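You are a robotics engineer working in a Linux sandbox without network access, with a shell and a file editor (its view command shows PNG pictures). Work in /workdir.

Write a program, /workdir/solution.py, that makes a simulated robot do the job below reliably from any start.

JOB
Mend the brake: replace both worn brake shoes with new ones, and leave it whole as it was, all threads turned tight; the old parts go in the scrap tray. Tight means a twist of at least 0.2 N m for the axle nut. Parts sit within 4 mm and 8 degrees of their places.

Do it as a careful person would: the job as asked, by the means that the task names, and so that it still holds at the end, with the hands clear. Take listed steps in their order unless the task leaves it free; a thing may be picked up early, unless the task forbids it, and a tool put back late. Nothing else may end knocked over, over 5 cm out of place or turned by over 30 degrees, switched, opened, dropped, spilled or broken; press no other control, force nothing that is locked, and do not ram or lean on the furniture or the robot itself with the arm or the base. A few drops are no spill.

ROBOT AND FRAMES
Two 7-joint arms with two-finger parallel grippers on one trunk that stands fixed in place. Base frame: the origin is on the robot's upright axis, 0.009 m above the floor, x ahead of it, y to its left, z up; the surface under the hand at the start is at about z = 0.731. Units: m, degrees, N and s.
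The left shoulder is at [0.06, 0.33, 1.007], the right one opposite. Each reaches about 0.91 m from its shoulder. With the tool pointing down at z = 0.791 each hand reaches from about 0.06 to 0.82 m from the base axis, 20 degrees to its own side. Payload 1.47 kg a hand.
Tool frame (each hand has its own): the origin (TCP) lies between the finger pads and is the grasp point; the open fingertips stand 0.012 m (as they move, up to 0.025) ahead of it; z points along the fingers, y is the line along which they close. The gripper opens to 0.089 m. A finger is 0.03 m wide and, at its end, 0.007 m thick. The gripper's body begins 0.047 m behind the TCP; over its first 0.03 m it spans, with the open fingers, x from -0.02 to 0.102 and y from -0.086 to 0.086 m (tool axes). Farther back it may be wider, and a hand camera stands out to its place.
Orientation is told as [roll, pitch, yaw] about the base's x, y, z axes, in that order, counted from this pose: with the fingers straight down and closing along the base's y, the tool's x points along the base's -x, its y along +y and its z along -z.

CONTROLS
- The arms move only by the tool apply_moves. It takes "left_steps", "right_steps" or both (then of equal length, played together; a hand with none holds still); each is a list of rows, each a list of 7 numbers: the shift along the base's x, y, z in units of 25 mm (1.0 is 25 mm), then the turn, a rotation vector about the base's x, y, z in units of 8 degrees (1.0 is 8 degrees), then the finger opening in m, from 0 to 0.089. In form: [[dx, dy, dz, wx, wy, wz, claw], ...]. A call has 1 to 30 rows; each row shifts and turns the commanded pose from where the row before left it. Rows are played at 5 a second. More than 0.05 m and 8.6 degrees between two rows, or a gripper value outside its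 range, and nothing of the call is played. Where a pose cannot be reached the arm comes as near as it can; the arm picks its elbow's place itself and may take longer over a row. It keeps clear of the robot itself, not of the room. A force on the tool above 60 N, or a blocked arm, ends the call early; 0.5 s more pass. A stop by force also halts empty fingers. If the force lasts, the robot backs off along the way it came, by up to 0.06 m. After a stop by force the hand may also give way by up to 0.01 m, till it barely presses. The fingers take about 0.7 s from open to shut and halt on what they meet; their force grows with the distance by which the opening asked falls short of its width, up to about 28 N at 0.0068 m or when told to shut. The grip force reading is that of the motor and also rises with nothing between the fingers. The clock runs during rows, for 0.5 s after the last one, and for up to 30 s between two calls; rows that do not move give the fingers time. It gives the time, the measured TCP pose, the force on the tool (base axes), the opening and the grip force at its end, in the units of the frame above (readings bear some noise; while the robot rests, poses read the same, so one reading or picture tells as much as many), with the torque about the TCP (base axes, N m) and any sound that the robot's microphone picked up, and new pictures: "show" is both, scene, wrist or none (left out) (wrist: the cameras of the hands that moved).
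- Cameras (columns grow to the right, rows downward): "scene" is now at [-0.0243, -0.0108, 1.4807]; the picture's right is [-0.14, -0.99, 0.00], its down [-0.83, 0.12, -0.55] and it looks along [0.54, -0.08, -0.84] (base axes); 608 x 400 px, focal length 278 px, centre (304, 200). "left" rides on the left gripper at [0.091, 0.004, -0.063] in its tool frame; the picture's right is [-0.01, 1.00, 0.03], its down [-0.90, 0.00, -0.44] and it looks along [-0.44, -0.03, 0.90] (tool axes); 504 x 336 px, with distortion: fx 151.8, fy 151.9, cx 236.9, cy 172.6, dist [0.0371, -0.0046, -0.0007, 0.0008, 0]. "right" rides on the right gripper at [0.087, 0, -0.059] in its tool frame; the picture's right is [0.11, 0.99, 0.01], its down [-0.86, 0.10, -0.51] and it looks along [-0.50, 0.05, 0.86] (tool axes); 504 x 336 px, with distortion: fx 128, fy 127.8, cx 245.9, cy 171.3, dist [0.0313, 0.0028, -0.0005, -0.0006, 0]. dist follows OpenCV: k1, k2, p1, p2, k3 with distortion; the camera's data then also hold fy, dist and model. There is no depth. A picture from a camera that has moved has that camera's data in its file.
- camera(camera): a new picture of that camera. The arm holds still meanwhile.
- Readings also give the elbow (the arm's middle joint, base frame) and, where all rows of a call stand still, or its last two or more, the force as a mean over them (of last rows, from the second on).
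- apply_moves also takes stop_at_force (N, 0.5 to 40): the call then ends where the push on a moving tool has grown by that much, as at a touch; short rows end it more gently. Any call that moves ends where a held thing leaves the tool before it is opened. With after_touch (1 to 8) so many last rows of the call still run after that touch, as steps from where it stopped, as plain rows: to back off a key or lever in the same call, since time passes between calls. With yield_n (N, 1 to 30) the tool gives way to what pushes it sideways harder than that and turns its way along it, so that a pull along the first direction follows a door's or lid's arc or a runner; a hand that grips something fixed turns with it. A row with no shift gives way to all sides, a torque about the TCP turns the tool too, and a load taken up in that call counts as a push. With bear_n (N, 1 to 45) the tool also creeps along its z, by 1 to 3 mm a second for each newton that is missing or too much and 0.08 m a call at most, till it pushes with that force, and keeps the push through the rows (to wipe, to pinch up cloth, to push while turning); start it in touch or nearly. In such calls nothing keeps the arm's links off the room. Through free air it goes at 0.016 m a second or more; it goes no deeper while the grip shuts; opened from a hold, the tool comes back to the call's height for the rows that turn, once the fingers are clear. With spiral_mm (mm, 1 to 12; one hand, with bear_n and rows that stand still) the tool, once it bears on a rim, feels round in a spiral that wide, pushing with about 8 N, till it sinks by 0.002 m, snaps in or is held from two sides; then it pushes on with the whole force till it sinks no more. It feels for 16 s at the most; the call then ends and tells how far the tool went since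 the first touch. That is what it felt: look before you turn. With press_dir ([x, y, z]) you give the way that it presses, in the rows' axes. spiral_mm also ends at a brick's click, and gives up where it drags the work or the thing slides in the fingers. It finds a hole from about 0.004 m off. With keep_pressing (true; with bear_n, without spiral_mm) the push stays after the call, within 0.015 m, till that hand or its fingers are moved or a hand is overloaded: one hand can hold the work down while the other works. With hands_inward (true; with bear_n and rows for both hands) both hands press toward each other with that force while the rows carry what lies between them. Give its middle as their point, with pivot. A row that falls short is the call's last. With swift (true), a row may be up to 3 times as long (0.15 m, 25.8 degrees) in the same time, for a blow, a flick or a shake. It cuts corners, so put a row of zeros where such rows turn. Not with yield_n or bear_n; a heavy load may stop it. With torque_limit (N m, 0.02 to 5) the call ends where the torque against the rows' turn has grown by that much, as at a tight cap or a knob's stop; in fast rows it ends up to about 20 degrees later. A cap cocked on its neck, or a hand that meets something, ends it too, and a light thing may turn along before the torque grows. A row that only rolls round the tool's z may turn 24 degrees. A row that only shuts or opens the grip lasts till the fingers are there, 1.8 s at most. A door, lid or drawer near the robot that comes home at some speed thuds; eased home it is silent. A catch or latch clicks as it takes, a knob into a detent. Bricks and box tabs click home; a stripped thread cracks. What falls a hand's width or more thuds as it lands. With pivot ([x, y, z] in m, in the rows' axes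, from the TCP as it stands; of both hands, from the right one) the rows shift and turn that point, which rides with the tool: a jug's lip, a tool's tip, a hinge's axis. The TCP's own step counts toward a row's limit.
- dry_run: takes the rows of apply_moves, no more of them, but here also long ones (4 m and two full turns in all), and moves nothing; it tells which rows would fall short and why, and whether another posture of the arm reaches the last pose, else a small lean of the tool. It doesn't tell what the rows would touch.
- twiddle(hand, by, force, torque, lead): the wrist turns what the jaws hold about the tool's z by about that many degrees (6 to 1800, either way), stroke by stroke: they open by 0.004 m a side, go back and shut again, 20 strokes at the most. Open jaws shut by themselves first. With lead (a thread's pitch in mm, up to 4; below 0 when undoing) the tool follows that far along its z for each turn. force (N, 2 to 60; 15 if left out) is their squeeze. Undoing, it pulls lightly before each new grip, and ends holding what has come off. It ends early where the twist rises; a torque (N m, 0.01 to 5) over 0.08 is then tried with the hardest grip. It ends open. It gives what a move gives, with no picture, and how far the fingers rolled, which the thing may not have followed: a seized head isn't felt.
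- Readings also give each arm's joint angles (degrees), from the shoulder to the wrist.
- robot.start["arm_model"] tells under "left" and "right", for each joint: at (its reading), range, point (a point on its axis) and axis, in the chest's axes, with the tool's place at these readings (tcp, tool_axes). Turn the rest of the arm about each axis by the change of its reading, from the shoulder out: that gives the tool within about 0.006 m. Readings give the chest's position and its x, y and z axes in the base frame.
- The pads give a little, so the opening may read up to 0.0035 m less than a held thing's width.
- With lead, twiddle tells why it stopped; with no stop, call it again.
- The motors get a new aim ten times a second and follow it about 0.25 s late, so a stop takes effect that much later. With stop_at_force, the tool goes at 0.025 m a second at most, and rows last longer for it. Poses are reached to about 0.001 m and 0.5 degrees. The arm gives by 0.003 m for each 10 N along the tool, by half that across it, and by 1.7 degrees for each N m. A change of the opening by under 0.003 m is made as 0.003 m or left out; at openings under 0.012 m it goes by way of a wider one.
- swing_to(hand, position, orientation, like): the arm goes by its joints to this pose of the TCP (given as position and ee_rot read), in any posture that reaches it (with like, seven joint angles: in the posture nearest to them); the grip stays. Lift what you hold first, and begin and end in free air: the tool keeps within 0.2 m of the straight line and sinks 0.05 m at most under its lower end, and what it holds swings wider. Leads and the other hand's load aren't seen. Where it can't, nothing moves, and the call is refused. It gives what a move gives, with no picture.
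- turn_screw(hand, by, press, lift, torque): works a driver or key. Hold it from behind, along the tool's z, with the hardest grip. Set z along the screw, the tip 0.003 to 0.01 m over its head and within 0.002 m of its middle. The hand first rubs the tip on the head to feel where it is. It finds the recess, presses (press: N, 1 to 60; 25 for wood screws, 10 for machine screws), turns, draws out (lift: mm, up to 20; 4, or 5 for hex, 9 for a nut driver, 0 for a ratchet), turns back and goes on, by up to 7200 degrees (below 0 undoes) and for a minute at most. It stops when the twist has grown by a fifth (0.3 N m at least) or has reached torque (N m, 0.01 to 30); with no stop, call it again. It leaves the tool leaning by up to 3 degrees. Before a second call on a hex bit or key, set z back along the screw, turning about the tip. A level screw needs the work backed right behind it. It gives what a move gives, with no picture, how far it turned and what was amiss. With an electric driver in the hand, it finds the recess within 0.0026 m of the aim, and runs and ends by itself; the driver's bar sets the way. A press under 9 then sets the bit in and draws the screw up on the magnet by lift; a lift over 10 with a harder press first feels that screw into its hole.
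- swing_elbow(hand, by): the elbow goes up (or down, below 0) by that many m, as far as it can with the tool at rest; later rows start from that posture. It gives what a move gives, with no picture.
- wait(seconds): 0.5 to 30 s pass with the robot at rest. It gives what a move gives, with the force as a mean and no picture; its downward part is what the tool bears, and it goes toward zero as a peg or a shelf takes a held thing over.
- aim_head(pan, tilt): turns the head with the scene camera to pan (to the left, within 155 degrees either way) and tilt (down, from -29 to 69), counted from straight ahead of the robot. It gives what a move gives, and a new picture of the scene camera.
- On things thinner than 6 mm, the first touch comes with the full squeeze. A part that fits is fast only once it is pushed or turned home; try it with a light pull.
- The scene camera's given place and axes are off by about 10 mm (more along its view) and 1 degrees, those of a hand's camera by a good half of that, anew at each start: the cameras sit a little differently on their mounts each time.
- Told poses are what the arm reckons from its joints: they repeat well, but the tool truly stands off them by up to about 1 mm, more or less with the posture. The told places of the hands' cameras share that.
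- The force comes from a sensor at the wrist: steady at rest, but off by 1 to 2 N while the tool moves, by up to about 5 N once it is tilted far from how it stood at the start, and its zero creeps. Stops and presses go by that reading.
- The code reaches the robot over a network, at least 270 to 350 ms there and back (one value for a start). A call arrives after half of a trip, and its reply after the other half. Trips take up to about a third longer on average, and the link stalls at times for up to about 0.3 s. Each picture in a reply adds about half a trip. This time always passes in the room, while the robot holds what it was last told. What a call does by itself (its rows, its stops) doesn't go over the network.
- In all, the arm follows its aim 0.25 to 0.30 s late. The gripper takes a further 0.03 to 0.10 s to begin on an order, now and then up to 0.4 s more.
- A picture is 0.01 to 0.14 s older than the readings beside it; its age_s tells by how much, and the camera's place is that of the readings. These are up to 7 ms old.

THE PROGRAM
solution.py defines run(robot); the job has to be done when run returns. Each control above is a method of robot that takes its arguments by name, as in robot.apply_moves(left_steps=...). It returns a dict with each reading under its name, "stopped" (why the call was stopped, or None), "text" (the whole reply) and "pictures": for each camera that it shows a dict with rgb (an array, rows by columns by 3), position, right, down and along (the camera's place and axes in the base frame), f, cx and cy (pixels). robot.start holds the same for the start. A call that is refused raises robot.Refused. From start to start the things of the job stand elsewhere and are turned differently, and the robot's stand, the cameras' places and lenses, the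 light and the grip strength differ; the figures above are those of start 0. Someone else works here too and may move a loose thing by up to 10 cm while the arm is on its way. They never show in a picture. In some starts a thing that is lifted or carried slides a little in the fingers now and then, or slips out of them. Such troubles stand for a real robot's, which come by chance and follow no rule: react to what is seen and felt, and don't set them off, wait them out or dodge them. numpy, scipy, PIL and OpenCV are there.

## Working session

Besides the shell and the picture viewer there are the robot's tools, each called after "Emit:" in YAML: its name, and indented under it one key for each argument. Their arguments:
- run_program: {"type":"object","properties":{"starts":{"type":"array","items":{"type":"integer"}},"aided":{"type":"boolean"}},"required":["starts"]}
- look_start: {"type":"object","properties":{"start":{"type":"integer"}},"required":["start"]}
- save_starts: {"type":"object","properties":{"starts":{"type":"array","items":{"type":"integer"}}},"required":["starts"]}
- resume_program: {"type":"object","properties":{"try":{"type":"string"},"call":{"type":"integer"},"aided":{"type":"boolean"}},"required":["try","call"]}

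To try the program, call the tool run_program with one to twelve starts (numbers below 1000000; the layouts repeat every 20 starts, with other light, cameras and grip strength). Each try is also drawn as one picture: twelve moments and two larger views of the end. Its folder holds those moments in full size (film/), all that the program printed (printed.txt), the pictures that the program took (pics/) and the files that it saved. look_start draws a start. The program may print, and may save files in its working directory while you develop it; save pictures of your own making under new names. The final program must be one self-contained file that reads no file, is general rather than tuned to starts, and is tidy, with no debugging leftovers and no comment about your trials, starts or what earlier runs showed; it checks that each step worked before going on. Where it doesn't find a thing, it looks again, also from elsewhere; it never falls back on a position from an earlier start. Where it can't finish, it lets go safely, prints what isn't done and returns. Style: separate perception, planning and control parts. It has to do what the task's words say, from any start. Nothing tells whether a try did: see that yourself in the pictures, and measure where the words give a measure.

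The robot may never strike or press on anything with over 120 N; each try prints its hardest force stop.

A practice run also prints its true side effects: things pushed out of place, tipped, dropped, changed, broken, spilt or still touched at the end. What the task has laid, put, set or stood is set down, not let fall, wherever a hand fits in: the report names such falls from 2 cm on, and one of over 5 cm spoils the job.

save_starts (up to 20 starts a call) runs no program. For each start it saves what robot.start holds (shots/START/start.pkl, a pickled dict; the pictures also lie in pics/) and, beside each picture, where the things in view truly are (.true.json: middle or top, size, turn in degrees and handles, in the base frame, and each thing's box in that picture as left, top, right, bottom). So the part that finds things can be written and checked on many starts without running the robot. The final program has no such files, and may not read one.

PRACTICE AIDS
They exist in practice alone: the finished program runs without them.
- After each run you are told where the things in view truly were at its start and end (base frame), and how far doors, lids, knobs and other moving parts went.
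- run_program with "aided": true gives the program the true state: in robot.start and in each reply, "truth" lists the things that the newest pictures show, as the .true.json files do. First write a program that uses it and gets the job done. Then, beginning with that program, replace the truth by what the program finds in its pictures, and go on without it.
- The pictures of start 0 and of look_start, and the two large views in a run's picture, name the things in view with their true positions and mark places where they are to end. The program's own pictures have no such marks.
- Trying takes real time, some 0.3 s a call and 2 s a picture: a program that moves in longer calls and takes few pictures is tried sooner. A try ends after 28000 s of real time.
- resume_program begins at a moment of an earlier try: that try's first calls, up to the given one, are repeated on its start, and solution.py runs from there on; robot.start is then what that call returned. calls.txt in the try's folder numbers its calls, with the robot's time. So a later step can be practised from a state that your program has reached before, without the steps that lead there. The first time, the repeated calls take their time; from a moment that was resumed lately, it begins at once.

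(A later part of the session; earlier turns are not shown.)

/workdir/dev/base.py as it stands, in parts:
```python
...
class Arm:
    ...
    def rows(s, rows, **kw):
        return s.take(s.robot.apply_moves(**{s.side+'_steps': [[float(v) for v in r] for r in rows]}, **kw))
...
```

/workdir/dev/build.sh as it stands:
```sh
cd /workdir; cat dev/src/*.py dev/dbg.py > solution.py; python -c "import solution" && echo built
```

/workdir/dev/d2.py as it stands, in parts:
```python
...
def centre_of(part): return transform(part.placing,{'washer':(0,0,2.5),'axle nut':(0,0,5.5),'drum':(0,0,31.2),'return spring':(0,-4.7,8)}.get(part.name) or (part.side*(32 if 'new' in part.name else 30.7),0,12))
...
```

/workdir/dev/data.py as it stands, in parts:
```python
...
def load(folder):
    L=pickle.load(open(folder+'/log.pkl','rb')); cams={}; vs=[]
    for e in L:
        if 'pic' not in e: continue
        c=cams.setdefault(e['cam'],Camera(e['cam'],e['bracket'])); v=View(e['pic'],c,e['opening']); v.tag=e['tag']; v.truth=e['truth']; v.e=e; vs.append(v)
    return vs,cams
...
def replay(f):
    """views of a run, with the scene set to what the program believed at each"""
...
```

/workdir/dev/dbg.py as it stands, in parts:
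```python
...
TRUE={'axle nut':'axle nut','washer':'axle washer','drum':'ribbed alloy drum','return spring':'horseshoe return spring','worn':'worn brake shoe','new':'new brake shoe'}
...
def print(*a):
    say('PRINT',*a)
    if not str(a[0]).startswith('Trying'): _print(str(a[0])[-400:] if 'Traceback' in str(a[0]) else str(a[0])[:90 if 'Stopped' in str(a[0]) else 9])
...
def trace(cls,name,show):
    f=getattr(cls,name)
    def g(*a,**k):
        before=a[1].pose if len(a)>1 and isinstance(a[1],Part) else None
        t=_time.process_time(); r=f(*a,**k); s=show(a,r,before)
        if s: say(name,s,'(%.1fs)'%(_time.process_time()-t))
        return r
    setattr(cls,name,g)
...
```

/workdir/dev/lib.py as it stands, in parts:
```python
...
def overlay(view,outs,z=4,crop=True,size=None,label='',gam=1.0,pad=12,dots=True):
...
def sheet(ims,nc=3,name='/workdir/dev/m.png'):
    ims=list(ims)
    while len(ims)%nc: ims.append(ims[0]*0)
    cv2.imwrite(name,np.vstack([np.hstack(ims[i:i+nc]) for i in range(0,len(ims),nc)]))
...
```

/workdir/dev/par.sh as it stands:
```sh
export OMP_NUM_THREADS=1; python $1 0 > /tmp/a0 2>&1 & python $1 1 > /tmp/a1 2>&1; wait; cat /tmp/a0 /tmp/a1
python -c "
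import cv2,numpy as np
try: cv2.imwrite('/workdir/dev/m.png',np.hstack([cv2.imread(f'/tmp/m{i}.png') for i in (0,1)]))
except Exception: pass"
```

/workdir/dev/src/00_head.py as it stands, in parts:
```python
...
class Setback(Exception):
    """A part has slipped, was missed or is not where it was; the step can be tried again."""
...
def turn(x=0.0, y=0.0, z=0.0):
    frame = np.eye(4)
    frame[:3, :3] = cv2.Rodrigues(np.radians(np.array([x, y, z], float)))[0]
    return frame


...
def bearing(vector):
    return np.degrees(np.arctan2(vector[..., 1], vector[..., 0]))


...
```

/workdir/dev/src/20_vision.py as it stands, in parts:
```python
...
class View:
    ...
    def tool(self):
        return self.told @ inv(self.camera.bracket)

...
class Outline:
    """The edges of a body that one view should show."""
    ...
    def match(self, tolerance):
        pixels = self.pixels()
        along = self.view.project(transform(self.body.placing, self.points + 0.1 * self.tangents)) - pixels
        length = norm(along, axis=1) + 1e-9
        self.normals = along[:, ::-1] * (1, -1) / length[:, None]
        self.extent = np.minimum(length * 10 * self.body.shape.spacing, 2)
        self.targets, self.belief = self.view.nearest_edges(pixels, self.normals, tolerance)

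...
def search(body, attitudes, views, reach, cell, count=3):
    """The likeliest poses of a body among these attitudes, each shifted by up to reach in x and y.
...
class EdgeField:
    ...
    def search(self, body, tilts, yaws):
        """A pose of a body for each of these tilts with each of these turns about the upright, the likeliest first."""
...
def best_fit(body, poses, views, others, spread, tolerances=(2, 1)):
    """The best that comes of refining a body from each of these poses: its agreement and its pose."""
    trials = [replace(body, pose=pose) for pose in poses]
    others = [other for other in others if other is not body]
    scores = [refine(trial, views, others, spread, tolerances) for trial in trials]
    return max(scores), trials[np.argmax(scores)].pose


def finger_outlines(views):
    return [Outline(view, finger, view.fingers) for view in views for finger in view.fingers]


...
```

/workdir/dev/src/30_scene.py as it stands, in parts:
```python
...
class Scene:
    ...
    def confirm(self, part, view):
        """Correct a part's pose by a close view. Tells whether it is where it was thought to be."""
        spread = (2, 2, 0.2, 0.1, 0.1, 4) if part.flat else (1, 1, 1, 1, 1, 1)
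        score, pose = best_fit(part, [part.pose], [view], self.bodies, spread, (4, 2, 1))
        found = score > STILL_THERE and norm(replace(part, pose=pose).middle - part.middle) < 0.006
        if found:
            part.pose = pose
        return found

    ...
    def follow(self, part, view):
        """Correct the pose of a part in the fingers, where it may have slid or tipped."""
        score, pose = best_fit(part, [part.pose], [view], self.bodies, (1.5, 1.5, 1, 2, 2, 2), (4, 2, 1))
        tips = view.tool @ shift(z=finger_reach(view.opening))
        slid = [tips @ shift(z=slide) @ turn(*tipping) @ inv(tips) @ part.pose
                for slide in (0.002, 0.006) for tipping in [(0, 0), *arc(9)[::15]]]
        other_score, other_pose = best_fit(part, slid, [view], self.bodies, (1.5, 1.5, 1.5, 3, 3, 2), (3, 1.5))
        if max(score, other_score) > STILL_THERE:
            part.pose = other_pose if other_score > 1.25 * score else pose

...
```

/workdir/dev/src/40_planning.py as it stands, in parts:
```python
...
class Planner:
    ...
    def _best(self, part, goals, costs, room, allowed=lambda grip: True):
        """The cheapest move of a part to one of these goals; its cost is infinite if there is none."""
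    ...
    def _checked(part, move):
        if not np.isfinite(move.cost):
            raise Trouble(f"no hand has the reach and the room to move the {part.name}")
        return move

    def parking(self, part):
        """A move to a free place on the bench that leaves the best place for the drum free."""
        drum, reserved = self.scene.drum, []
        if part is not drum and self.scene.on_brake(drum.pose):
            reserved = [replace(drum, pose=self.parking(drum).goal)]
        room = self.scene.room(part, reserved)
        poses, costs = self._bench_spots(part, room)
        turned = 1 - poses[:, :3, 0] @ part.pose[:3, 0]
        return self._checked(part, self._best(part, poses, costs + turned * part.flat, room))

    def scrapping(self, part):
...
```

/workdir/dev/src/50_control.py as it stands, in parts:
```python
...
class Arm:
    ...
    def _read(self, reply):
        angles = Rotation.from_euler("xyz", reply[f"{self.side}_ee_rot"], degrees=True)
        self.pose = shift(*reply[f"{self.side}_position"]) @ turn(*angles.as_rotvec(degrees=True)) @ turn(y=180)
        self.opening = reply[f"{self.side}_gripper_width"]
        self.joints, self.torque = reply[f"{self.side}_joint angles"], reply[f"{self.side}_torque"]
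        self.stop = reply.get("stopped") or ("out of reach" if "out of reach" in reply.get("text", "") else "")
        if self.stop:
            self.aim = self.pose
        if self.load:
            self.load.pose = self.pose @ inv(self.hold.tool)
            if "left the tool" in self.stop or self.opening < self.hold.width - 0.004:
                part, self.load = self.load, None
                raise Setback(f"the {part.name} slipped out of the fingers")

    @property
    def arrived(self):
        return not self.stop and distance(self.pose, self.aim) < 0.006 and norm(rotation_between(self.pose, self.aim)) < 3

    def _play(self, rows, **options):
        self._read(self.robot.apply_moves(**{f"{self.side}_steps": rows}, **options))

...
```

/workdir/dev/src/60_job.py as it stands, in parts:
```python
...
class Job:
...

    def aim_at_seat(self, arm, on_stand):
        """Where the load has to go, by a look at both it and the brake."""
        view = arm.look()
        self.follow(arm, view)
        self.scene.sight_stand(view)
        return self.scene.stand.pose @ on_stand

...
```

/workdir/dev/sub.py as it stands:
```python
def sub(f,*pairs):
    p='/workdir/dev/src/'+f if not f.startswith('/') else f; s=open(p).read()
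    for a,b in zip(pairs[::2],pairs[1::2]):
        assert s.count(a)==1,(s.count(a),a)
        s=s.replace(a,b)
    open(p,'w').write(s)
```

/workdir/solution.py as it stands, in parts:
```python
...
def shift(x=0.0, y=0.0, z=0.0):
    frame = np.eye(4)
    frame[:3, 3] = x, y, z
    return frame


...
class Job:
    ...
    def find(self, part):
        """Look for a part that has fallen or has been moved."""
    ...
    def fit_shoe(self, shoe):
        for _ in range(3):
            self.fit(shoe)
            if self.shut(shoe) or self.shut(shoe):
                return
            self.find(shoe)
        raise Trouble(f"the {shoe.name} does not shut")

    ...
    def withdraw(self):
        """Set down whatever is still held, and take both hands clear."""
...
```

```bash
cd /workdir; head -14 runs/034_start40/moves.txt | cut -c1-230; head -8 runs/034_start40/trace.txt | cut -c1-200; bash dev/build.sh; cat dev/resume.py >> solution.py; cat >> solution.py <<'E'
RESUME=('runs/031_start51',262)
def practise(job,e):
    p=job.scene.new_shoes[0]
    p.pose=shift(0.6,-0.19,0.75)
    job.find(p)
    job.fit_shoe(p); job.withdraw()
E
```

```text
1 release/grip/_play apply_moves r rows 2 aim [329.3 139.  772.1] pos [329.4 139.1 772.3] rot [0.5, 1.6, -99.8] J [ 46  30  15 113 -12  37 -12] F [0.1, 0.4, 1.5] w 0.0192 | right joints allow a turn about the tool's z of: [230.0, 
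2 release/move/_play apply_moves r rows 4 aim [328.9 138.5 802.1] pos [329.3 138.  801.7] rot [0.4, 1.5, -99.9] J [ 45  26  16 113 -10  41 -13] F [0.2, 0.1, 0.3] w 0.0192 | right joints allow a turn about the tool's z of: [230.0, 
4 feel/move/_play apply_moves r rows 11 aim [329.3 139.  772.1] pos [329.6 138.4 772.7] rot [0.4, 1.5, -99.9] J [ 45  30  15 113 -12  37 -12] F [0.3, 0.4, 1.0] w 0.0192 | right joints allow a turn about the tool's z of: [230.0, -1
5 tip_off/move/_play apply_moves r rows 2 aim [335.9 137.9 771.3] pos [337.  138.3 774.2] rot [-14.7, 1.6, -100.0] J [ 34  35  23 106   1  47 -27] F [-0.1, -0.3, 4.9] w 0.0192 | right joints allow a turn about the tool's z of: [23
6 tip_off/move/_play apply_moves r rows 6 aim [328.9 138.5 802.1] pos [328.6 138.6 802.5] rot [0.2, 1.4, -99.6] J [ 43  26  18 113 -11  41 -12] F [-0.1, 0.3, 0.8] w 0.0192 | right joints allow a turn about the tool's z of: [230.0,
8 rise/move/_play apply_moves r rows 4 aim [328.9 138.5 901.2] pos [328.4 137.4 901.5] rot [0.3, 1.4, -99.7] J [ 41  17  20 108  -7  55 -16] F [0.3, 0.1, 0.7] w 0.0192 | right joints allow a turn about the tool's z of: [200.0, -19
9 retire/travel/swing swing_to r rows 0 aim [ 463.3 -235.2  999.1] pos [ 463.7 -236.4  998.8] rot [0.3, 0.6, -124.9] J [ 14 -12  -1 125   0  67 -42] F [-0.1, 0.2, 1.0] w 0.0192 | 
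10 retire/travel/swing swing_to r rows 0 aim [ 299.9 -490.  1096.9] pos [ 299.  -489.7 1096.9] rot [0.1, 0.2, -150.0] J [-34 -37   0 128   0  88 -64] F [0.5, 0.3, 0.8] w 0.0192 | 
11 send/travel/swing swing_to l rows 0 aim [334.3 105.7 901.2] pos [334.3 106.  900.9] rot [-0.9, -0.7, 115.1] J [ 39 -17   1 146  -1  51 -24] F [1.2, 0.1, 0.0] w 0.0177 | 
12 look_from/grip/_play apply_moves l rows 2 aim [334.3 105.7 901.2] pos [334.3 106.1 900.9] rot [-0.9, -0.7, 115.1] J [ 39 -17   1 146  -1  51 -24] F [0.9, 0.4, -0.3] w 0.0223 | left joints allow a turn about the tool's z of: [16
14 feel/move/_play apply_moves l rows 21 aim [337.3 107.4 799.3] pos [336.6 108.2 798.3] rot [-0.8, -0.9, 111.6] J [ 38  -2   1 152  -2  31 -28] F [1.1, 0.7, 0.1] w 0.0223 | left joints allow a turn about the tool's z of: [140.0, 
16 pick_up/move/_play apply_moves l rows 1 aim [337.1 108.4 798.5] pos [336.6 108.9 797.5] rot [-0.8, -0.8, 111.1] J [ 38  -2   1 152  -2  30 -28] F [1.4, 0.2, 0.2] w 0.0223 | left joints allow a turn about the tool's z of: [140.0
17 feel/move/_play apply_moves l rows 10 aim [337.4 108.9 770.5] pos [336.8 109.  770.7] rot [-0.9, -0.8, 111.0] J [ 38   3   1 153  -3  25 -28] F [0.9, 0.3, 2.9] w 0.0223 | left joints allow a turn about the tool's z of: [150.0, 
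18 take/grip/_play apply_moves l rows 2 aim [337.4 108.9 770.5] pos [337.1 108.8 770.7] rot [-1.0, -0.7, 111.0] J [ 38   3   1 153  -3  25 -28] F [0.5, 0.6, 3.0] w 0.0084 | left joints allow a turn about the tool's z of: [150.0, -
[7 784s] confirm new right shoe True ag [0.31, 0.55] moved [0.6 1.4 0.1] [-0.   0.  -1.1] err [-4.6  1.6 -0.7] yaw -155/-152.0 tilt 1/0 (0.1s)
[7 784s] fitting == new right shoe left cost 0.3  [496.9 -68.9 806.3] (0.3s)
[13 795s] missing  [('tray', 0.59), ('axle n', 0.52), ('washer', 0.65), ('return', 0.54), ('worn r', 0.56), ('worn l', 0.53)] (0.3s)
[13 795s] confirm new right shoe True ag [0.39] moved [3.6 0.1 0. ] [ 0.   0.1 -3.7] err [-0.9  1.7 -0.6] yaw -159/-152.0 tilt 1/0 (0.1s)
[15 801s] confirm new right shoe True ag [0.41] moved [-0.2  1.   0.1] [-0.   0.  -0.2] err [-1.1  2.7 -0.5] yaw -159/-152.0 tilt 1/0 (0.1s)
[23 832s] follow new right shoe None ag [0.5, 0.5] moved [ 0.8 -0.5  1.1] [ 0.1 -0.2  0.7] err [-2.8 -0.9 -0.5] yaw -74/-67.0 tilt 0/1 (0.7s)
[23 832s] sight_stand [-0.4 -1.  -0.2] (0.1s)
[25 837s]    apply_moves l STOP touch [495.5 -68.6 820.7] [0.7, 0.6, 1.0] 0.0084 
built
```

Emit:
resume_program:
  try: "runs/031_start51"
  call: 262
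  aided: true

```text
start 51: the program ran to its end; ended at 1001 s after 75 calls; force stops 0; side effects: none; picture: runs/035_start51/film.png
truly, at the start (base frame, m): new brake shoe middle [0.514, -0.4, 0.761], turned 108.0 degrees; new brake shoe middle [0.441, -0.276, 0.761], turned -74.0 degrees; ribbed alloy drum middle [0.512, -0.137, 0.815], turned -102.0 degrees; axle washer middle [0.512, -0.137, 0.848], turned -102.0 degrees; axle nut middle [0.512, -0.137, 0.858], turned -146.0 degrees; scrap top [0.567, 0.062, 0.753], turned -103.0 degrees; scrap tray middle [0.567, 0.062, 0.763], turned -103.0 degrees; cylinder barrel middle [0.309, -0.497, 0.788], turned -117.0 degrees; cylinder head middle [0.535, -0.517, 0.771], turned -55.0 degrees
truly, at the end (base frame, m): new brake shoe middle [0.505, -0.168, 0.794], turned -102.0 degrees; new brake shoe middle [0.441, -0.276, 0.761], turned -74.0 degrees; horseshoe return spring middle [0.423, 0.117, 0.753], turned -102.0 degrees; ribbed alloy drum middle [0.329, -0.182, 0.78], turned -102.0 degrees; axle washer middle [0.389, 0.052, 0.751], turned -102.0 degrees; axle nut middle [0.37, -0.037, 0.754], turned -108.0 degrees; worn brake shoe middle [0.558, 0.014, 0.765], turned 80.0 degrees; worn brake shoe middle [0.576, 0.112, 0.765], turned 78.0 degrees; scrap top [0.567, 0.062, 0.753], turned -103.0 degrees; cylinder barrel middle [0.309, -0.497, 0.788], turned -117.0 degrees; head washer middle [0.277, -0.596, 0.78], turned -102.0 degrees; head washer middle [0.267, -0.643, 0.78], turned -102.0 degrees; head washer middle [0.257, -0.69, 0.78], turned -102.0 degrees; spark plug middle [0.306, -0.7, 0.792], turned -102.0 degrees; cylinder head middle [0.535, -0.517, 0.771], turned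 -55.0 degrees; reed valve middle [0.287, -0.794, 0.771], turned -102.0 degrees
```

```bash
cd /workdir/dev && grep -E "confirm|follow|SETB" ../runs/034_start40/trace.txt | sed 's/moved .*err/err/' | cut -c1-140; cat > v8.py <<'E'
from d2 import *
k=int(sys.argv[1]); rows=[]
for f in (['/workdir/runs/034_start40']+sorted(glob.glob('/workdir/runs/031_start*')))[k::2]:
    for S,v in replay(f):
        tag=v.tag.split('/')[-1]
        if not any(t in v.tag for t in('pick_up','aim_at_seat','let_go','shut')): continue
        p=min(S.parts,key=lambda p:norm(p.middle-v.tool[:3,3]-v.tool[:3,2]*0.04)) if not v.e['load'] else [p for p in S.parts if p.name==v.e['load']][0]
        if p.period!=360: continue
        T=[t for t in v.truth if t['name']==(TRUE.get(p.name) or TRUE[p.name.split()[0]])]
        if not T: continue
        T=min(T,key=lambda t:norm(t['centre']-centre_of(p)))
        spread=(1.5,1.5,1,2,2,2) if v.e['load'] else (2,2,0.2,0.1,0.1,4)
        s0,P=best_fit(p,[p.pose],[v],S.bodies,spread,(4,2,1))
        s1,Q=best_fit(p,[P@turn(z=a) for a in(-12,-6,6,12)],[v],S.bodies,spread)
        e=lambda P:(bearing(P[:3,0])-T['yaw']+90)%180-90
        rows.append((e(P),e(Q),s1/s0))
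        if abs(e(P))>2 or s1>1.04*s0: print(f[-11:],v.e['n'],tag,p.name,'%.2f %.2f  err %.1f -> %.1f'%(s0,s1,e(P),e(Q)))
print(len(rows),np.abs(rows).mean(0))
E
bash par.sh v8.py
```

```text
[7 784s] confirm new right shoe True ag [0.31, 0.55] err [-4.6  1.6 -0.7] yaw -155/-152.0 tilt 1/0 (0.1s)
[13 795s] confirm new right shoe True ag [0.39] err [-0.9  1.7 -0.6] yaw -159/-152.0 tilt 1/0 (0.1s)
[15 801s] confirm new right shoe True ag [0.41] err [-1.1  2.7 -0.5] yaw -159/-152.0 tilt 1/0 (0.1s)
[23 832s] follow new right shoe None ag [0.5, 0.5] err [-2.8 -0.9 -0.5] yaw -74/-67.0 tilt 0/1 (0.7s)
[28 840s] follow new right shoe None ag [0.51, 0.51] err [-2.6 -1.6  0.2] yaw -75/-68.0 tilt 0/1 (0.8s)
[72 918s] SETBACK the new right shoe does not go into its place
[75 933s] follow new right shoe None ag [0.47, 0.47] err [-2.4 -1.3  0.3] yaw -75/-68.0 tilt 0/1 (0.8s)
[82 946s] confirm new right shoe True ag [0.46, 0.47] err [-2.5 -2.   0.2] yaw -75/-67.0 tilt 0/0 (0.1s)
[86 952s] confirm new right shoe True ag [0.44] err [-2.  -1.9  0.2] yaw -74/-67.0 tilt 0/0 (0.1s)
[88 958s] confirm new right shoe True ag [0.54] err [-2.2 -1.9  0.2] yaw -74/-67.0 tilt 0/0 (0.1s)
[95 980s] follow new right shoe None ag [0.52, 0.52] err [-1.4 -0.8  0.1] yaw -73/-68.0 tilt 1/0 (0.8s)
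[100 990s] follow new right shoe None ag [0.52, 0.52] err [-1.5 -0.9 -0.1] yaw -75/-69.0 tilt 1/1 (0.7s)
[147 1078s] SETBACK the new right shoe does not go into its place
[150 1093s] follow new right shoe None ag [0.47, 0.48] err [-1.8 -1.1 -0. ] yaw -74/-69.0 tilt 2/2 (0.7s)
[157 1105s] confirm new right shoe True ag [0.54, 0.55] err [-2.6 -1.4  0.2] yaw -77/-70.0 tilt 0/0 (0.1s)
[161 1111s] confirm new right shoe True ag [0.43] err [-1.9 -1.4  0.2] yaw -77/-70.0 tilt 0/0 (0.1s)
[163 1117s] confirm new right shoe True ag [0.55] err [-2.5 -1.3  0.2] yaw -77/-70.0 tilt 0/0 (0.1s)
[170 1140s] follow new right shoe None ag [0.51, 0.69] err [ 1.2 -0.3  0.3] yaw -68/-69.0 tilt 1/0 (1.0s)
[176 1152s] confirm new right shoe True ag [0.68, 0.71] err [ 1.6 -0.6  0.7] yaw -75/-75.0 tilt 0/0 (0.1s)
[184 1173s] confirm new right shoe True ag [0.62] err [ 1.5 -0.3  0.6] yaw -92/-92.0 tilt 0/0 (0.1s)
034_start40 3 let_go new right shoe 0.12 0.12  err -2.1 -> 10.9
034_start40 7 let_go new right shoe 0.30 0.34  err -3.0 -> 4.6
034_start40 15 pick_up new right shoe 0.41 0.61  err -6.9 -> 0.7
034_start40 23 aim_at_seat new right shoe 0.50 0.70  err -7.1 -> 0.4
034_start40 28 aim_at_seat new right shoe 0.51 0.72  err -6.6 -> 1.0
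034_start40 82 let_go new right shoe 0.46 0.62  err -7.5 -> 0.2
034_start40 88 pick_up new right shoe 0.54 0.65  err -7.0 -> -0.1
034_start40 95 aim_at_seat new right shoe 0.52 0.68  err -5.1 -> 1.2
034_start40 100 aim_at_seat new right shoe 0.52 0.68  err -5.6 -> 0.7
034_start40 157 let_go new right shoe 0.54 0.65  err -7.2 -> 0.2
034_start40 163 pick_up new right shoe 0.55 0.68  err -7.2 -> 0.1
034_start40 170 aim_at_seat new right shoe 0.51 0.69  err -5.6 -> 0.8
031_start28 291 pick_up new left shoe 0.06 0.06  err -2.2 -> 9.4
84 [1.3 5.7 0.9]
031_start37 225 pick_up new right shoe 0.09 0.09  err -4.6 -> -9.9
031_start37 336 aim_at_seat new left shoe 0.29 0.28  err 12.3 -> 16.7
031_start37 342 aim_at_seat new left shoe 0.33 0.32  err 9.2 -> 12.8
87 [0.8 6.1 0.8]
```

```bash
cd /workdir/dev && python3 - <<'E'
from sub import sub
sub('20_vision.py','''def finger_outlines(views):''','''def round_fit(body, poses, views, others, spread, tolerances):
    """The same for a round body, which is then also tried turned along its arcs: they give the fit no hold."""
    score, pose = best_fit(body, poses, views, others, spread, tolerances)
    turned = best_fit(body, [pose @ turn(z=angle) for angle in (-12, -6, 6, 12)], views, others, spread)
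    return turned if turned[0] > 1.15 * score else (score, pose)


def finger_outlines(views):''')
sub('30_scene.py','score, pose = best_fit(part, [part.pose], [view], self.bodies, spread, (4, 2, 1))','score, pose = round_fit(part, [part.pose], [view], self.bodies, spread, (4, 2, 1))',
'score, pose = best_fit(part, [part.pose], [view], self.bodies, (1.5, 1.5, 1, 2, 2, 2), (4, 2, 1))','score, pose = round_fit(part, [part.pose], [view], self.bodies, (1.5, 1.5, 1, 2, 2, 2), (4, 2, 1))')
E
sed -n '/^\[32[0-9]/,/^\[36[0-9]/p' ../runs/031_start37/trace.txt | cut -c1-220; grep -E "^3(3[0-9]|4[0-5]) " ../runs/031_start37/moves.txt | cut -c1-200
cat > v8.py <<'E'
from data import *
ims=[]
for S,v in replay('/workdir/runs/031_start37'):
    if 326<=v.e['n']<=342:
        p=S.new_shoes[1]
        ims+=[overlay(v,[Outline(v,p,S.bodies)],size=400,pad=40,label=str(v.e['n']),gam=0.7)]
sheet(ims,4)
E
python3 v8.py
```

```text
[325 979s] missing  [('drum', 0.54), ('return', 0.37)] (0.1s)
[325 979s] confirm new left shoe True ag [0.49] moved [ 0.4 -0.4  0. ] [ 0. -0.  0.] err [-1.3 -0.1  0.4] yaw 74/-105.0 tilt 0/180 (0.1s)
[327 985s] confirm new left shoe True ag [0.66] moved [ 0.   0.5 -0. ] [ 0.  -0.   0.3] err [-1.2  0.3  0.4] yaw 75/-105.0 tilt 0/180 (0.1s)
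[336 1013s] follow new left shoe None ag [0.28, 0.29] moved [ 0.9  1.1 -0.5] [ 0.5 -0.1 -0.7] err [9.3 0.2 7.8] yaw -99/69.0 tilt 1/167 (0.7s)
[336 1013s] sight_stand [-0.4  0.2 -0.1] (0.0s)
[338 1018s]    apply_moves r STOP touch [511.  157.4 828.5] [-0.6, 0.9, 0.0] 0.0065 
[339 1020s]    apply_moves r STOP touch [511.4 157.5 826.8] [-0.9, 1.4, -0.1] 0.0065 
[340 1022s]    apply_moves r STOP touch [511.2 157.5 825.6] [-1.1, 1.8, 0.0] 0.0065 
[340 1022s] feel insert new left shoe short 14.9 (0.0s)
[342 1024s] follow new left shoe None ag [0.33, 0.33] moved [-1.9 -0.6  0.4] [-3.2  4.4  0.1] err [7.2 0.9 6.6] yaw -98/73.0 tilt 6/165 (0.7s)
[342 1024s] sight_stand [-0.6  0.2 -0.1] (0.1s)
[344 1029s]    apply_moves r STOP touch [511.1 156.9 827.8] [-2.0, 0.3, -0.5] 0.0059 
[345 1031s]    apply_moves r STOP touch [511.2 156.9 825.2] [-0.7, -0.6, 0.2] 0.0 
[345 1031s] SETBACK the new left shoe slipped out of the fingers
[345 1031s] PRINT Trying again: the new left shoe slipped out of the fingers.
[363 1061s] locate new left shoe True ag [0.56, 0.56] moved [-12.    2.1 -11.8] [ -1.7  -8.9 -14.4] err [ 1.5 -0.2  0.8] yaw -112/68.0 tilt 9/171 (28.0s)
330 pick_up/move/_play apply_moves r rows 1 aim [ 524.3 -102.2  777.7] pos [ 523.9 -102.   778.3] rot [0.1, 0.1, -15.2] J [  24   25    2  118   -1   37 -138] F [-0.7, -0.4, 0.2] w 0.0223 | right join
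331 take/grip/_play apply_moves r rows 2 aim [ 524.3 -102.2  777.7] pos [ 524.  -102.   778.4] rot [0.1, 0.1, -15.2] J [  24   25    2  118   -1   37 -138] F [-0.7, -0.3, 0.2] w 0.0085 | right joints 
332 feel/move/_play apply_moves r rows 6 aim [ 524.3 -102.2  804.7] pos [ 523.6 -101.8  805.2] rot [0.1, 0.1, -15.2] J [  24   22    2  117   -1   41 -138] F [-0.4, -0.3, -0.7] w 0.0065 | right joints
333 bring/move/_play apply_moves r rows 30 aim [513.  155.5 851.9] pos [534.3  28.8 849.5] rot [-0.1, 0.1, -106.1] J [ 46  31 -11  95   7  55 -41] F [-0.6, -0.2, -0.5] w 0.0065 | right joints allow a 
334 bring/move/_play apply_moves r rows 27 aim [513.  155.5 851.9] pos [512.1 155.8 852.5] rot [-0.1, -0.1, 172.0] J [ 61  47 -22  70  17  66  46] F [-0.5, -0.1, -0.7] w 0.0065 | right joints allow a 
335 feel/move/_play apply_moves r rows 3 aim [513.  155.5 838.2] pos [512.8 156.2 839.4] rot [0.0, -0.1, 172.0] J [ 62  49 -23  70  19  65  45] F [-0.7, -0.2, 0.2] w 0.0065 | right joints allow a turn
337 insert/move/_play apply_moves r rows 1 aim [512.3 156.3 835.5] pos [511.6 156.5 836.3] rot [0.5, 0.0, 172.6] J [ 62  49 -23  70  19  65  45] F [-0.7, -0.2, 0.2] w 0.0059 | right joints allow a tur
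338 feel/move/_play apply_moves r rows 20 aim [512.3 156.3 806.8] pos [511.  157.4 828.5] rot [0.4, 0.0, 172.6] J [ 62  50 -23  70  19  64  45] F [-0.6, 0.9, 0.0] w 0.0065 | right joints allow a turn 
339 feel/move/_play apply_moves r rows 15 aim [512.3 156.3 806.8] pos [511.4 157.5 826.8] rot [0.3, 0.0, 172.6] J [ 62  50 -23  70  19  64  45] F [-0.9, 1.4, -0.1] w 0.0065 | right joints allow a turn
340 feel/move/_play apply_moves r rows 14 aim [512.3 156.3 806.8] pos [511.2 157.5 825.6] rot [0.3, -0.1, 172.6] J [ 62  50 -23  70  19  64  45] F [-1.1, 1.8, 0.0] w 0.0065 | right joints allow a turn
341 insert/move/_play apply_moves r rows 3 aim [512.3 156.3 835.5] pos [513.4 155.9 835.5] rot [0.7, -0.2, 172.7] J [ 61  49 -23  69  19  66  45] F [-2.3, 2.2, -0.1] w 0.0065 | right joints allow a tu
343 insert/move/_play apply_moves r rows 1 aim [511.8 155.3 836.6] pos [512.4 155.2 836.6] rot [-3.1, 4.0, 172.4] J [ 64  44 -24  79  18  55  45] F [-2.2, 1.8, 0.6] w 0.0059 | right joints allow a tur
344 feel/move/_play apply_moves r rows 20 aim [511.8 155.3 807.9] pos [511.1 156.9 827.8] rot [-3.3, 3.9, 172.4] J [ 64  45 -23  80  19  54  45] F [-2.0, 0.3, -0.5] w 0.0059 | right joints allow a tur
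345 feel/move/_play apply_moves r rows 14 aim [511.8 155.3 807.9] pos [511.2 156.9 825.2] rot [-3.3, 4.1, 172.4] J [ 64  45 -23  80  18  54  45] F [-0.7, -0.6, 0.2] w 0.0 | right joints allow a turn a
```

View /workdir/dev/m.png

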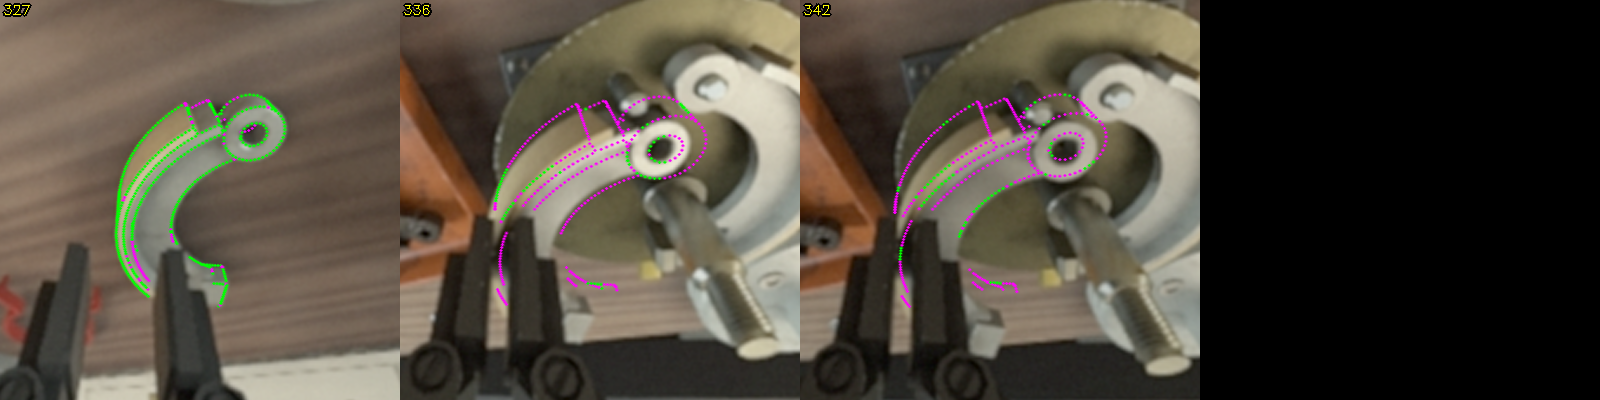

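```bash
cd /workdir/dev && cat > v9.py <<'E'
import glob,re,numpy as np,collections
S=collections.defaultdict(list)
for f in sorted(glob.glob('/workdir/runs/02[6-9]_start*')+glob.glob('/workdir/runs/03[13]_start*')):
    try: T=open(f+'/trace.txt').read().split('\n'); M=open(f+'/moves.txt').read().split('\n')
    except: continue
    W={int(l.split()[0]):(l.split()[1],float(re.search(r' w ([\d.]+)',l).group(1))) for l in M if l}
    for l in T:
        m=re.match(r'\[(\d+) .*?\] follow (.*?) None ag \[(.*?)\] moved (\[.*?\]) (\[.*?\]) (.*) \(',l)
        if not m: continue
        n=int(m[1]); takes=[k for k in W if k<n and W[k][0].startswith('take')]
        if not takes: continue
        t=max(takes); ws=[W[k][1] for k in W if t<=k<n]; dw=(ws[0]-min(ws))*1000
        ag=max(map(float,m[3].split(','))); mv=np.array(m[4][1:-1].split(),float); rot=np.array(m[5][1:-1].split(),float)
        S[m[2][:4]].append((dw,ag))
        if dw>0.7 or ag<0.4 or np.linalg.norm(mv)>3 or np.linalg.norm(rot)>4: print(f[-11:],n,m[2],'dw %.1f ag %.2f'%(dw,ag),mv,rot,m[6])
for k,v in S.items(): print(k,len(v),np.percentile(v,(5,50,95),axis=0).T.round(2).tolist())
E
python3 v9.py | cut -c1-170
```

```text
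028_start10 184 worn right shoe dw 0.0 ag 0.52 [-3.  -0.9  0.1] [ 0.6  2.8 -1.2] err [ 0.1 -1.6  0.4] yaw -77/-74.0 tilt 3/1
028_start13 162 worn left shoe dw 0.0 ag 0.52 [-1.9 -1.4  0.3] [-5.   3.  -0.7] err [-0.4 -0.1 -1. ] yaw -68/111.0 tilt 6/179
028_start13 181 worn right shoe dw 0.2 ag 0.49 [-1.9 -0.2 -0. ] [3.2 6.5 6.5] err [0.7 0.9 0.3] yaw -61/-63.0 tilt 7/1
028_start13 328 washer dw 0.0 ag 0.29 [-0.3  0.9  0.7] [ 1.8 -0.5 -0. ] err [-0.4  0.3 -0.4] yaw -82/-82.0 tilt 2/0
028_start13 333 washer dw 0.0 ag 0.33 [0.5 0.1 0.5] [ 2.5  0.2 -0. ] err [0.4 0.4 0.5] yaw -82/-82.0 tilt 2/2
028_start13 352 axle nut dw 0.0 ag 0.36 [-1.1  0.1  0.4] [ 0.4  0.7 -0.2] err [-1.1  0.3 -0.9] yaw -22/-82.0 tilt 1/0
028_start21 158 worn left shoe dw 0.0 ag 0.51 [-3.2  0.6  0.1] [-2.4  2.8 -3.4] err [ 1.  -0.6  1.8] yaw -113/66.0 tilt 4/174
028_start23 236 worn right shoe dw 0.0 ag 0.56 [-1.8  0.5  0. ] [ 2.5 -0.7  4.1] err [ 1.1 -1.2 -0.1] yaw -99/-101.0 tilt 3/2
028_start26 162 worn left shoe dw 0.0 ag 0.53 [-1.1  0.7  0.4] [-2.2 -2.1 -4.1] err [ 1.1  1.7 -1.3] yaw -98/84.0 tilt 3/178
028_start27 168 worn right shoe dw 0.5 ag 0.50 [-2.5  0.1  0. ] [ 2.7  3.1 -0.7] err [-0.4 -0.5 -1. ] yaw -88/-85.0 tilt 4/1
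028_start27 313 axle nut dw 0.0 ag 0.35 [ 0.6 -0.4 -0.5] [-0.  -0.5 -0.1] err [-0.6 -0.3 -0.3] yaw 17/17.0 tilt 1/0
028_start32 158 worn left shoe dw 0.4 ag 0.53 [-2.9 -1.8 -0.2] [-4.7 -0.8 -3.5] err [-0.8  0.5  0.4] yaw -75/105.0 tilt 5/179
028_start32 247 worn right shoe dw 0.4 ag 0.53 [-4.4 -0.7 -0.1] [-0.6  1.1  0.6] err [-0.6  0.4  3. ] yaw 102/102.0 tilt 1/5
028_start34 92 washer dw 0.0 ag 0.32 [-0.7 -0.1  0.1] [ 1.2 -0.4 -0. ] err [-0.5 -0.5  0.5] yaw -89/-89.0 tilt 1/0
028_start34 162 worn left shoe dw 0.7 ag 0.54 [-2.8 -0.7  0.1] [-3.1 -0.7 -2.7] err [ 0.2 -0.  -0.1] yaw -92/89.0 tilt 3/179
028_start34 232 worn right shoe dw 0.7 ag 0.42 [-2.2 -0.   0.6] [-3.   2.6 -2.2] err [ 3.2 -0.6  0.3] yaw -98/89.0 tilt 4/2
029_start20 341 drum dw 0.0 ag 0.37 [0.  0.  1.9] [ 0.1  0.4 -0. ] err [-0.2  0.4  0.4] yaw -92/-92.0 tilt 0/0
029_start21 201 worn left shoe dw 0.0 ag 0.50 [-1.3 -2.  -3.2] [-4.  -2.2 -3.4] err [-1.5 -0.2  2. ] yaw 64/-114.0 tilt 5/177
029_start21 237 worn right shoe dw 0.0 ag 0.52 [ 0.7 -3.2 -2.9] [-0.6  2.7  2.4] err [ 2.  -2.1  1.6] yaw -106/-106.0 tilt 3/3
029_start25 368 washer dw 0.0 ag 0.33 [ 0.2  0.8 -0.2] [ 0.4 -0.1  0. ] err [ 0.2  0.3 -0.1] yaw -99/-135.0 tilt 1/0
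029_start28 116 drum dw 0.0 ag 0.29 [-0.5 -2.4  1.2] [4.4 1.8 2.6] err [-0.6  0.4  4.1] yaw -73/-73.0 tilt 5/0
029_start28 169 worn left shoe dw 0.0 ag 0.39 [-0.2  0.1 -0.2] [-1.8 -1.5  0.6] err [ 2.7 -1.  -0.1] yaw -62/118.0 tilt 2/180
029_start28 213 worn right shoe dw 0.0 ag 0.49 [ 2.1 -1.7  2.9] [-1.8 -1.  -0. ] err [ 4.  -0.2  2.2] yaw -60/-62.0 tilt 2/0
029_start28 364 drum dw 0.0 ag 0.30 [-1.   0.1  0.4] [1.6 2.7 2.9] err [-1.2  1.5  0.6] yaw -72/-74.0 tilt 3/0
029_start28 446 washer dw 0.0 ag 0.31 [-0.4  0.9 -0. ] [0.6 0.  0. ] err [ 1.3 -0.7  0.3] yaw -75/-75.0 tilt 1/1
029_start28 545 washer dw 0.0 ag 0.23 [ 0.2  0.1 -0.4] [-1.1 -0.1 -0. ] err [ 2.7  1.  -0.5] yaw 14/15.0 tilt 1/0
029_start28 550 washer dw 0.0 ag 0.36 [-1.   0.2  1.9] [-2.2  3.4  0. ] err [2.4 0.6 0.8] yaw 14/15.0 tilt 4/5
029_start28 598 washer dw 0.0 ag 0.32 [-0.1 -0.1 -0.2] [ 2.6 -3.6 -0. ] err [2.9 1.1 1.3] yaw 14/14.0 tilt 4/17
029_start28 874 axle nut dw 0.0 ag 0.24 [0.5 0.8 0.2] [-0.3  1.2  0.3] err [ 3.   0.7 -0.4] yaw -75/44.0 tilt 1/0
029_start29 141 return spring dw 0.0 ag 0.47 [ 0.2 -0.5 -0.6] [0.9 0.2 5.2] err [ 0.9 -0.8  0.6] yaw -115/-115.0 tilt 7/6
029_start29 177 worn left shoe dw 0.0 ag 0.49 [-1.9 -2.2 -1.4] [-2.1 -0.8 -4.3] err [-2.  -0.3  0.6] yaw 83/-96.0 tilt 2/179
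029_start29 212 worn right shoe dw 1.5 ag 0.30 [-0.  -0.1 -6.1] [-3.2  6.4  1.5] err [-5.4 -1.2  3.1] yaw 93/105.0 tilt 7/12
029_start30 123 drum dw 0.0 ag 0.52 [-0.5 -0.3 -3. ] [ 0.3 -0.2  0.4] err [-0.8  1.1 -0.3] yaw -75/-75.0 tilt 0/0
029_start30 205 worn right shoe dw 0.0 ag 0.54 [ 2.  -2.  -1.2] [-1.7  1.8  4.1] err [ 1.1 -0.1  0.3] yaw -69/-71.0 tilt 2/2
029_start33 370 axle nut dw 0.0 ag 0.39 [ 0.2  0.1 -0.1] [-0.2  0.7 -0.1] err [-0.3  0.1 -0.7] yaw -82/-142.0 tilt 1/0
029_start34 92 washer dw 0.0 ag 0.32 [-0.2  0.7  0.5] [ 1.4 -0.2 -0. ] err [-0.4 -0.2  0.2] yaw -89/-89.0 tilt 1/0
029_start35 94 washer dw 0.0 ag 0.23 [0.1 0.5 0.1] [0.8 0.4 0. ] err [-0.2  1.  -0.8] yaw -79/-79.0 tilt 1/0
029_start35 419 axle nut dw 0.0 ag 0.39 [-0.2 -0.3 -0.1] [ 0.6 -0.2  0.4] err [-1.1 -0.3 -1.7] yaw -19/-79.0 tilt 1/0
031_start21 225 new right shoe dw 0.0 ag 0.71 [ 0.6 -1.1 -4. ] [-0.   1.6  2.2] err [ 0.4 -0.3 -0.3] yaw -76/-77.0 tilt 2/1
031_start21 313 return spring dw 0.6 ag 0.53 [-1.1  0.1 -1. ] [ 0.  -2.   5.1] err [1.5 0.1 0.2] yaw -90/-90.0 tilt 2/2
031_start21 340 drum dw 0.0 ag 0.51 [-0.2  0.4 -3.1] [-0.3 -0.   0.1] err [-0.4 -0.4  0.8] yaw -95/-95.0 tilt 0/1
031_start28 96 washer dw 0.0 ag 0.34 [0.2 0.3 0.1] [2.3 0.  0. ] err [ 0.2 -0.4  0.8] yaw -76/-75.0 tilt 2/0
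031_start28 115 drum dw 0.0 ag 0.48 [ 0.9 -1.7 -2.6] [-0.7 -0.4  0.2] err [0.7 0.  0.4] yaw -75/-75.0 tilt 1/1
031_start37 336 new left shoe dw 2.0 ag 0.29 [ 0.9  1.1 -0.5] [ 0.5 -0.1 -0.7] err [9.3 0.2 7.8] yaw -99/69.0 tilt 1/167
031_start37 342 new left shoe dw 2.6 ag 0.33 [-1.9 -0.6  0.4] [-3.2  4.4  0.1] err [7.2 0.9 6.6] yaw -98/73.0 tilt 6/165
031_start37 497 axle nut dw 0.0 ag 0.37 [-0.6 -0.1 -0. ] [ 0.  -0.6 -0. ] err [-1.3 -0.5  0.3] yaw -21/99.0 tilt 0/0
031_start38 215 worn right shoe dw 0.0 ag 0.53 [-0.5 -1.6 -0.1] [ 0.6 -1.3  3.9] err [ 1.4  0.3 -0.8] yaw -75/-77.0 tilt 1/1
031_start40 98 washer dw 0.0 ag 0.32 [ 0.5 -0.1  0.9] [ 4.  -0.2 -0. ] err [ 0.6 -0.1  0.7] yaw -92/-92.0 tilt 4/0
031_start47 201 worn right shoe dw 0.0 ag 0.52 [ 0.2  2.  -2.3] [ 1.9 -0.8  1.4] err [-0.5  0.1  1.6] yaw 95/94.0 tilt 2/1
031_start47 288 return spring dw 0.0 ag 0.51 [-1.9  0.6 -0. ] [ 0.  -2.8 -4.3] err [-0.6  0.4 -0.5] yaw -107/-108.0 tilt 3/3
031_start51 237 worn right shoe dw 0.0 ag 0.50 [-1.8  2.2 -1.6] [ 1.  -0.9  3.1] err [-1.5  0.4  1. ] yaw 83/83.0 tilt 1/1
031_start52 361 drum dw 0.0 ag 0.51 [-0.3 -0.2 -6.2] [ 0.3 -0.4  1. ] err [0.3 0.2 0.7] yaw -86/-86.0 tilt 1/0
033_start39 233 new right shoe dw 0.0 ag 0.58 [1.  1.5 0.5] [ 1.6  2.  -4.3] err [-0.9 -1.1 -0.3] yaw -102/-97.0 tilt 83/85
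033_start39 328 new left shoe dw 0.0 ag 0.53 [1.  1.5 0.9] [ 1.1 -2.5  3.6] err [-1.6 -0.6 -0.1] yaw 23/-157.0 tilt 85/95
033_start39 381 new left shoe dw 0.0 ag 0.58 [-2.6  0.9 -1.4] [ 0.7  0.5 -0.8] err [-2.7  0.  -1.3] yaw 67/-110.0 tilt 42/138
033_start46 228 new right shoe dw 0.0 ag 0.48 [0.7 2.1 0.7] [ 1.9  1.1 -4.2] err [-3.2 -1.4 -0.4] yaw -96/-94.0 tilt 84/85
033_start46 341 new left shoe dw 0.0 ag 0.47 [0.7 2.4 2. ] [ 3.  -2.9  2.1] err [-1.1 -0.5  0.6] yaw 49/-131.0 tilt 85/95
033_start47 278 new right shoe dw 0.0 ag 0.55 [-0.5  1.4  2.9] [0.2 4.4 3.3] err [-2.5  0.   0.4] yaw 166/166.0 tilt 84/85
033_start47 411 new left shoe dw 0.0 ag 0.43 [-1.3  0.5  2.7] [ 5.1  0.2 -4.4] err [1.4 1.8 0.5] yaw -91/89.0 tilt 85/95
axle 67 [[0.0, 0.0, 0.0], [0.38, 0.53, 0.66]]
wash 84 [[0.0, 0.0, 0.0], [0.32, 0.54, 0.65]]
drum 69 [[0.0, 0.0, 0.0], [0.41, 0.49, 0.55]]
retu 76 [[0.0, 0.0, 0.0], [0.45, 0.52, 0.59]]
worn 71 [[0.0, 0.0, 0.45], [0.45, 0.52, 0.56]]
new  107 [[0.0, 0.0, 0.0], [0.46, 0.6, 0.71]]
```

```bash
cd /workdir/dev && python3 - <<'E'
from sub import sub
sub('50_control.py','''        if self.load:
            self.load.pose = self.pose @ inv(self.hold.tool)
            if "left the tool" in self.stop or self.opening < self.hold.width - 0.004:
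                part, self.load = self.load, None
                raise Setback(f"the {part.name} slipped out of the fingers")
''','''        if self.load:
            self._check_load(self.load)

    def _check_load(self, part):
        part.pose, narrowing = self.pose @ inv(self.hold.tool), self.hold.width - self.opening
        if "left the tool" in self.stop or narrowing > 0.004:
            self.aim, self.load = self.pose, None
            raise Setback(f"the {part.name} slipped out of the fingers")
        if narrowing > 0.0013:
            self.aim, self.hold = self.pose, replace(self.hold, width=self.opening)
            raise Setback(f"the {part.name} has shifted in the fingers")
''')
sub('40_planning.py','''        turned = 1 - poses[:, :3, 0] @ part.pose[:3, 0]
        return self._checked(part, self._best(part, poses, costs + turned * part.flat, room))
''','''        costs += part.flat * (1 - poses[:, :3, 0] @ part.pose[:3, 0])
        if any(arm.load is part for arm in self.arms):
            costs += 10 * norm(poses[:, :3, 3] - part.pose[:3, 3], axis=1)
        return self._checked(part, self._best(part, poses, costs, room))
''')
E
bash build.sh
```

```text
built
```

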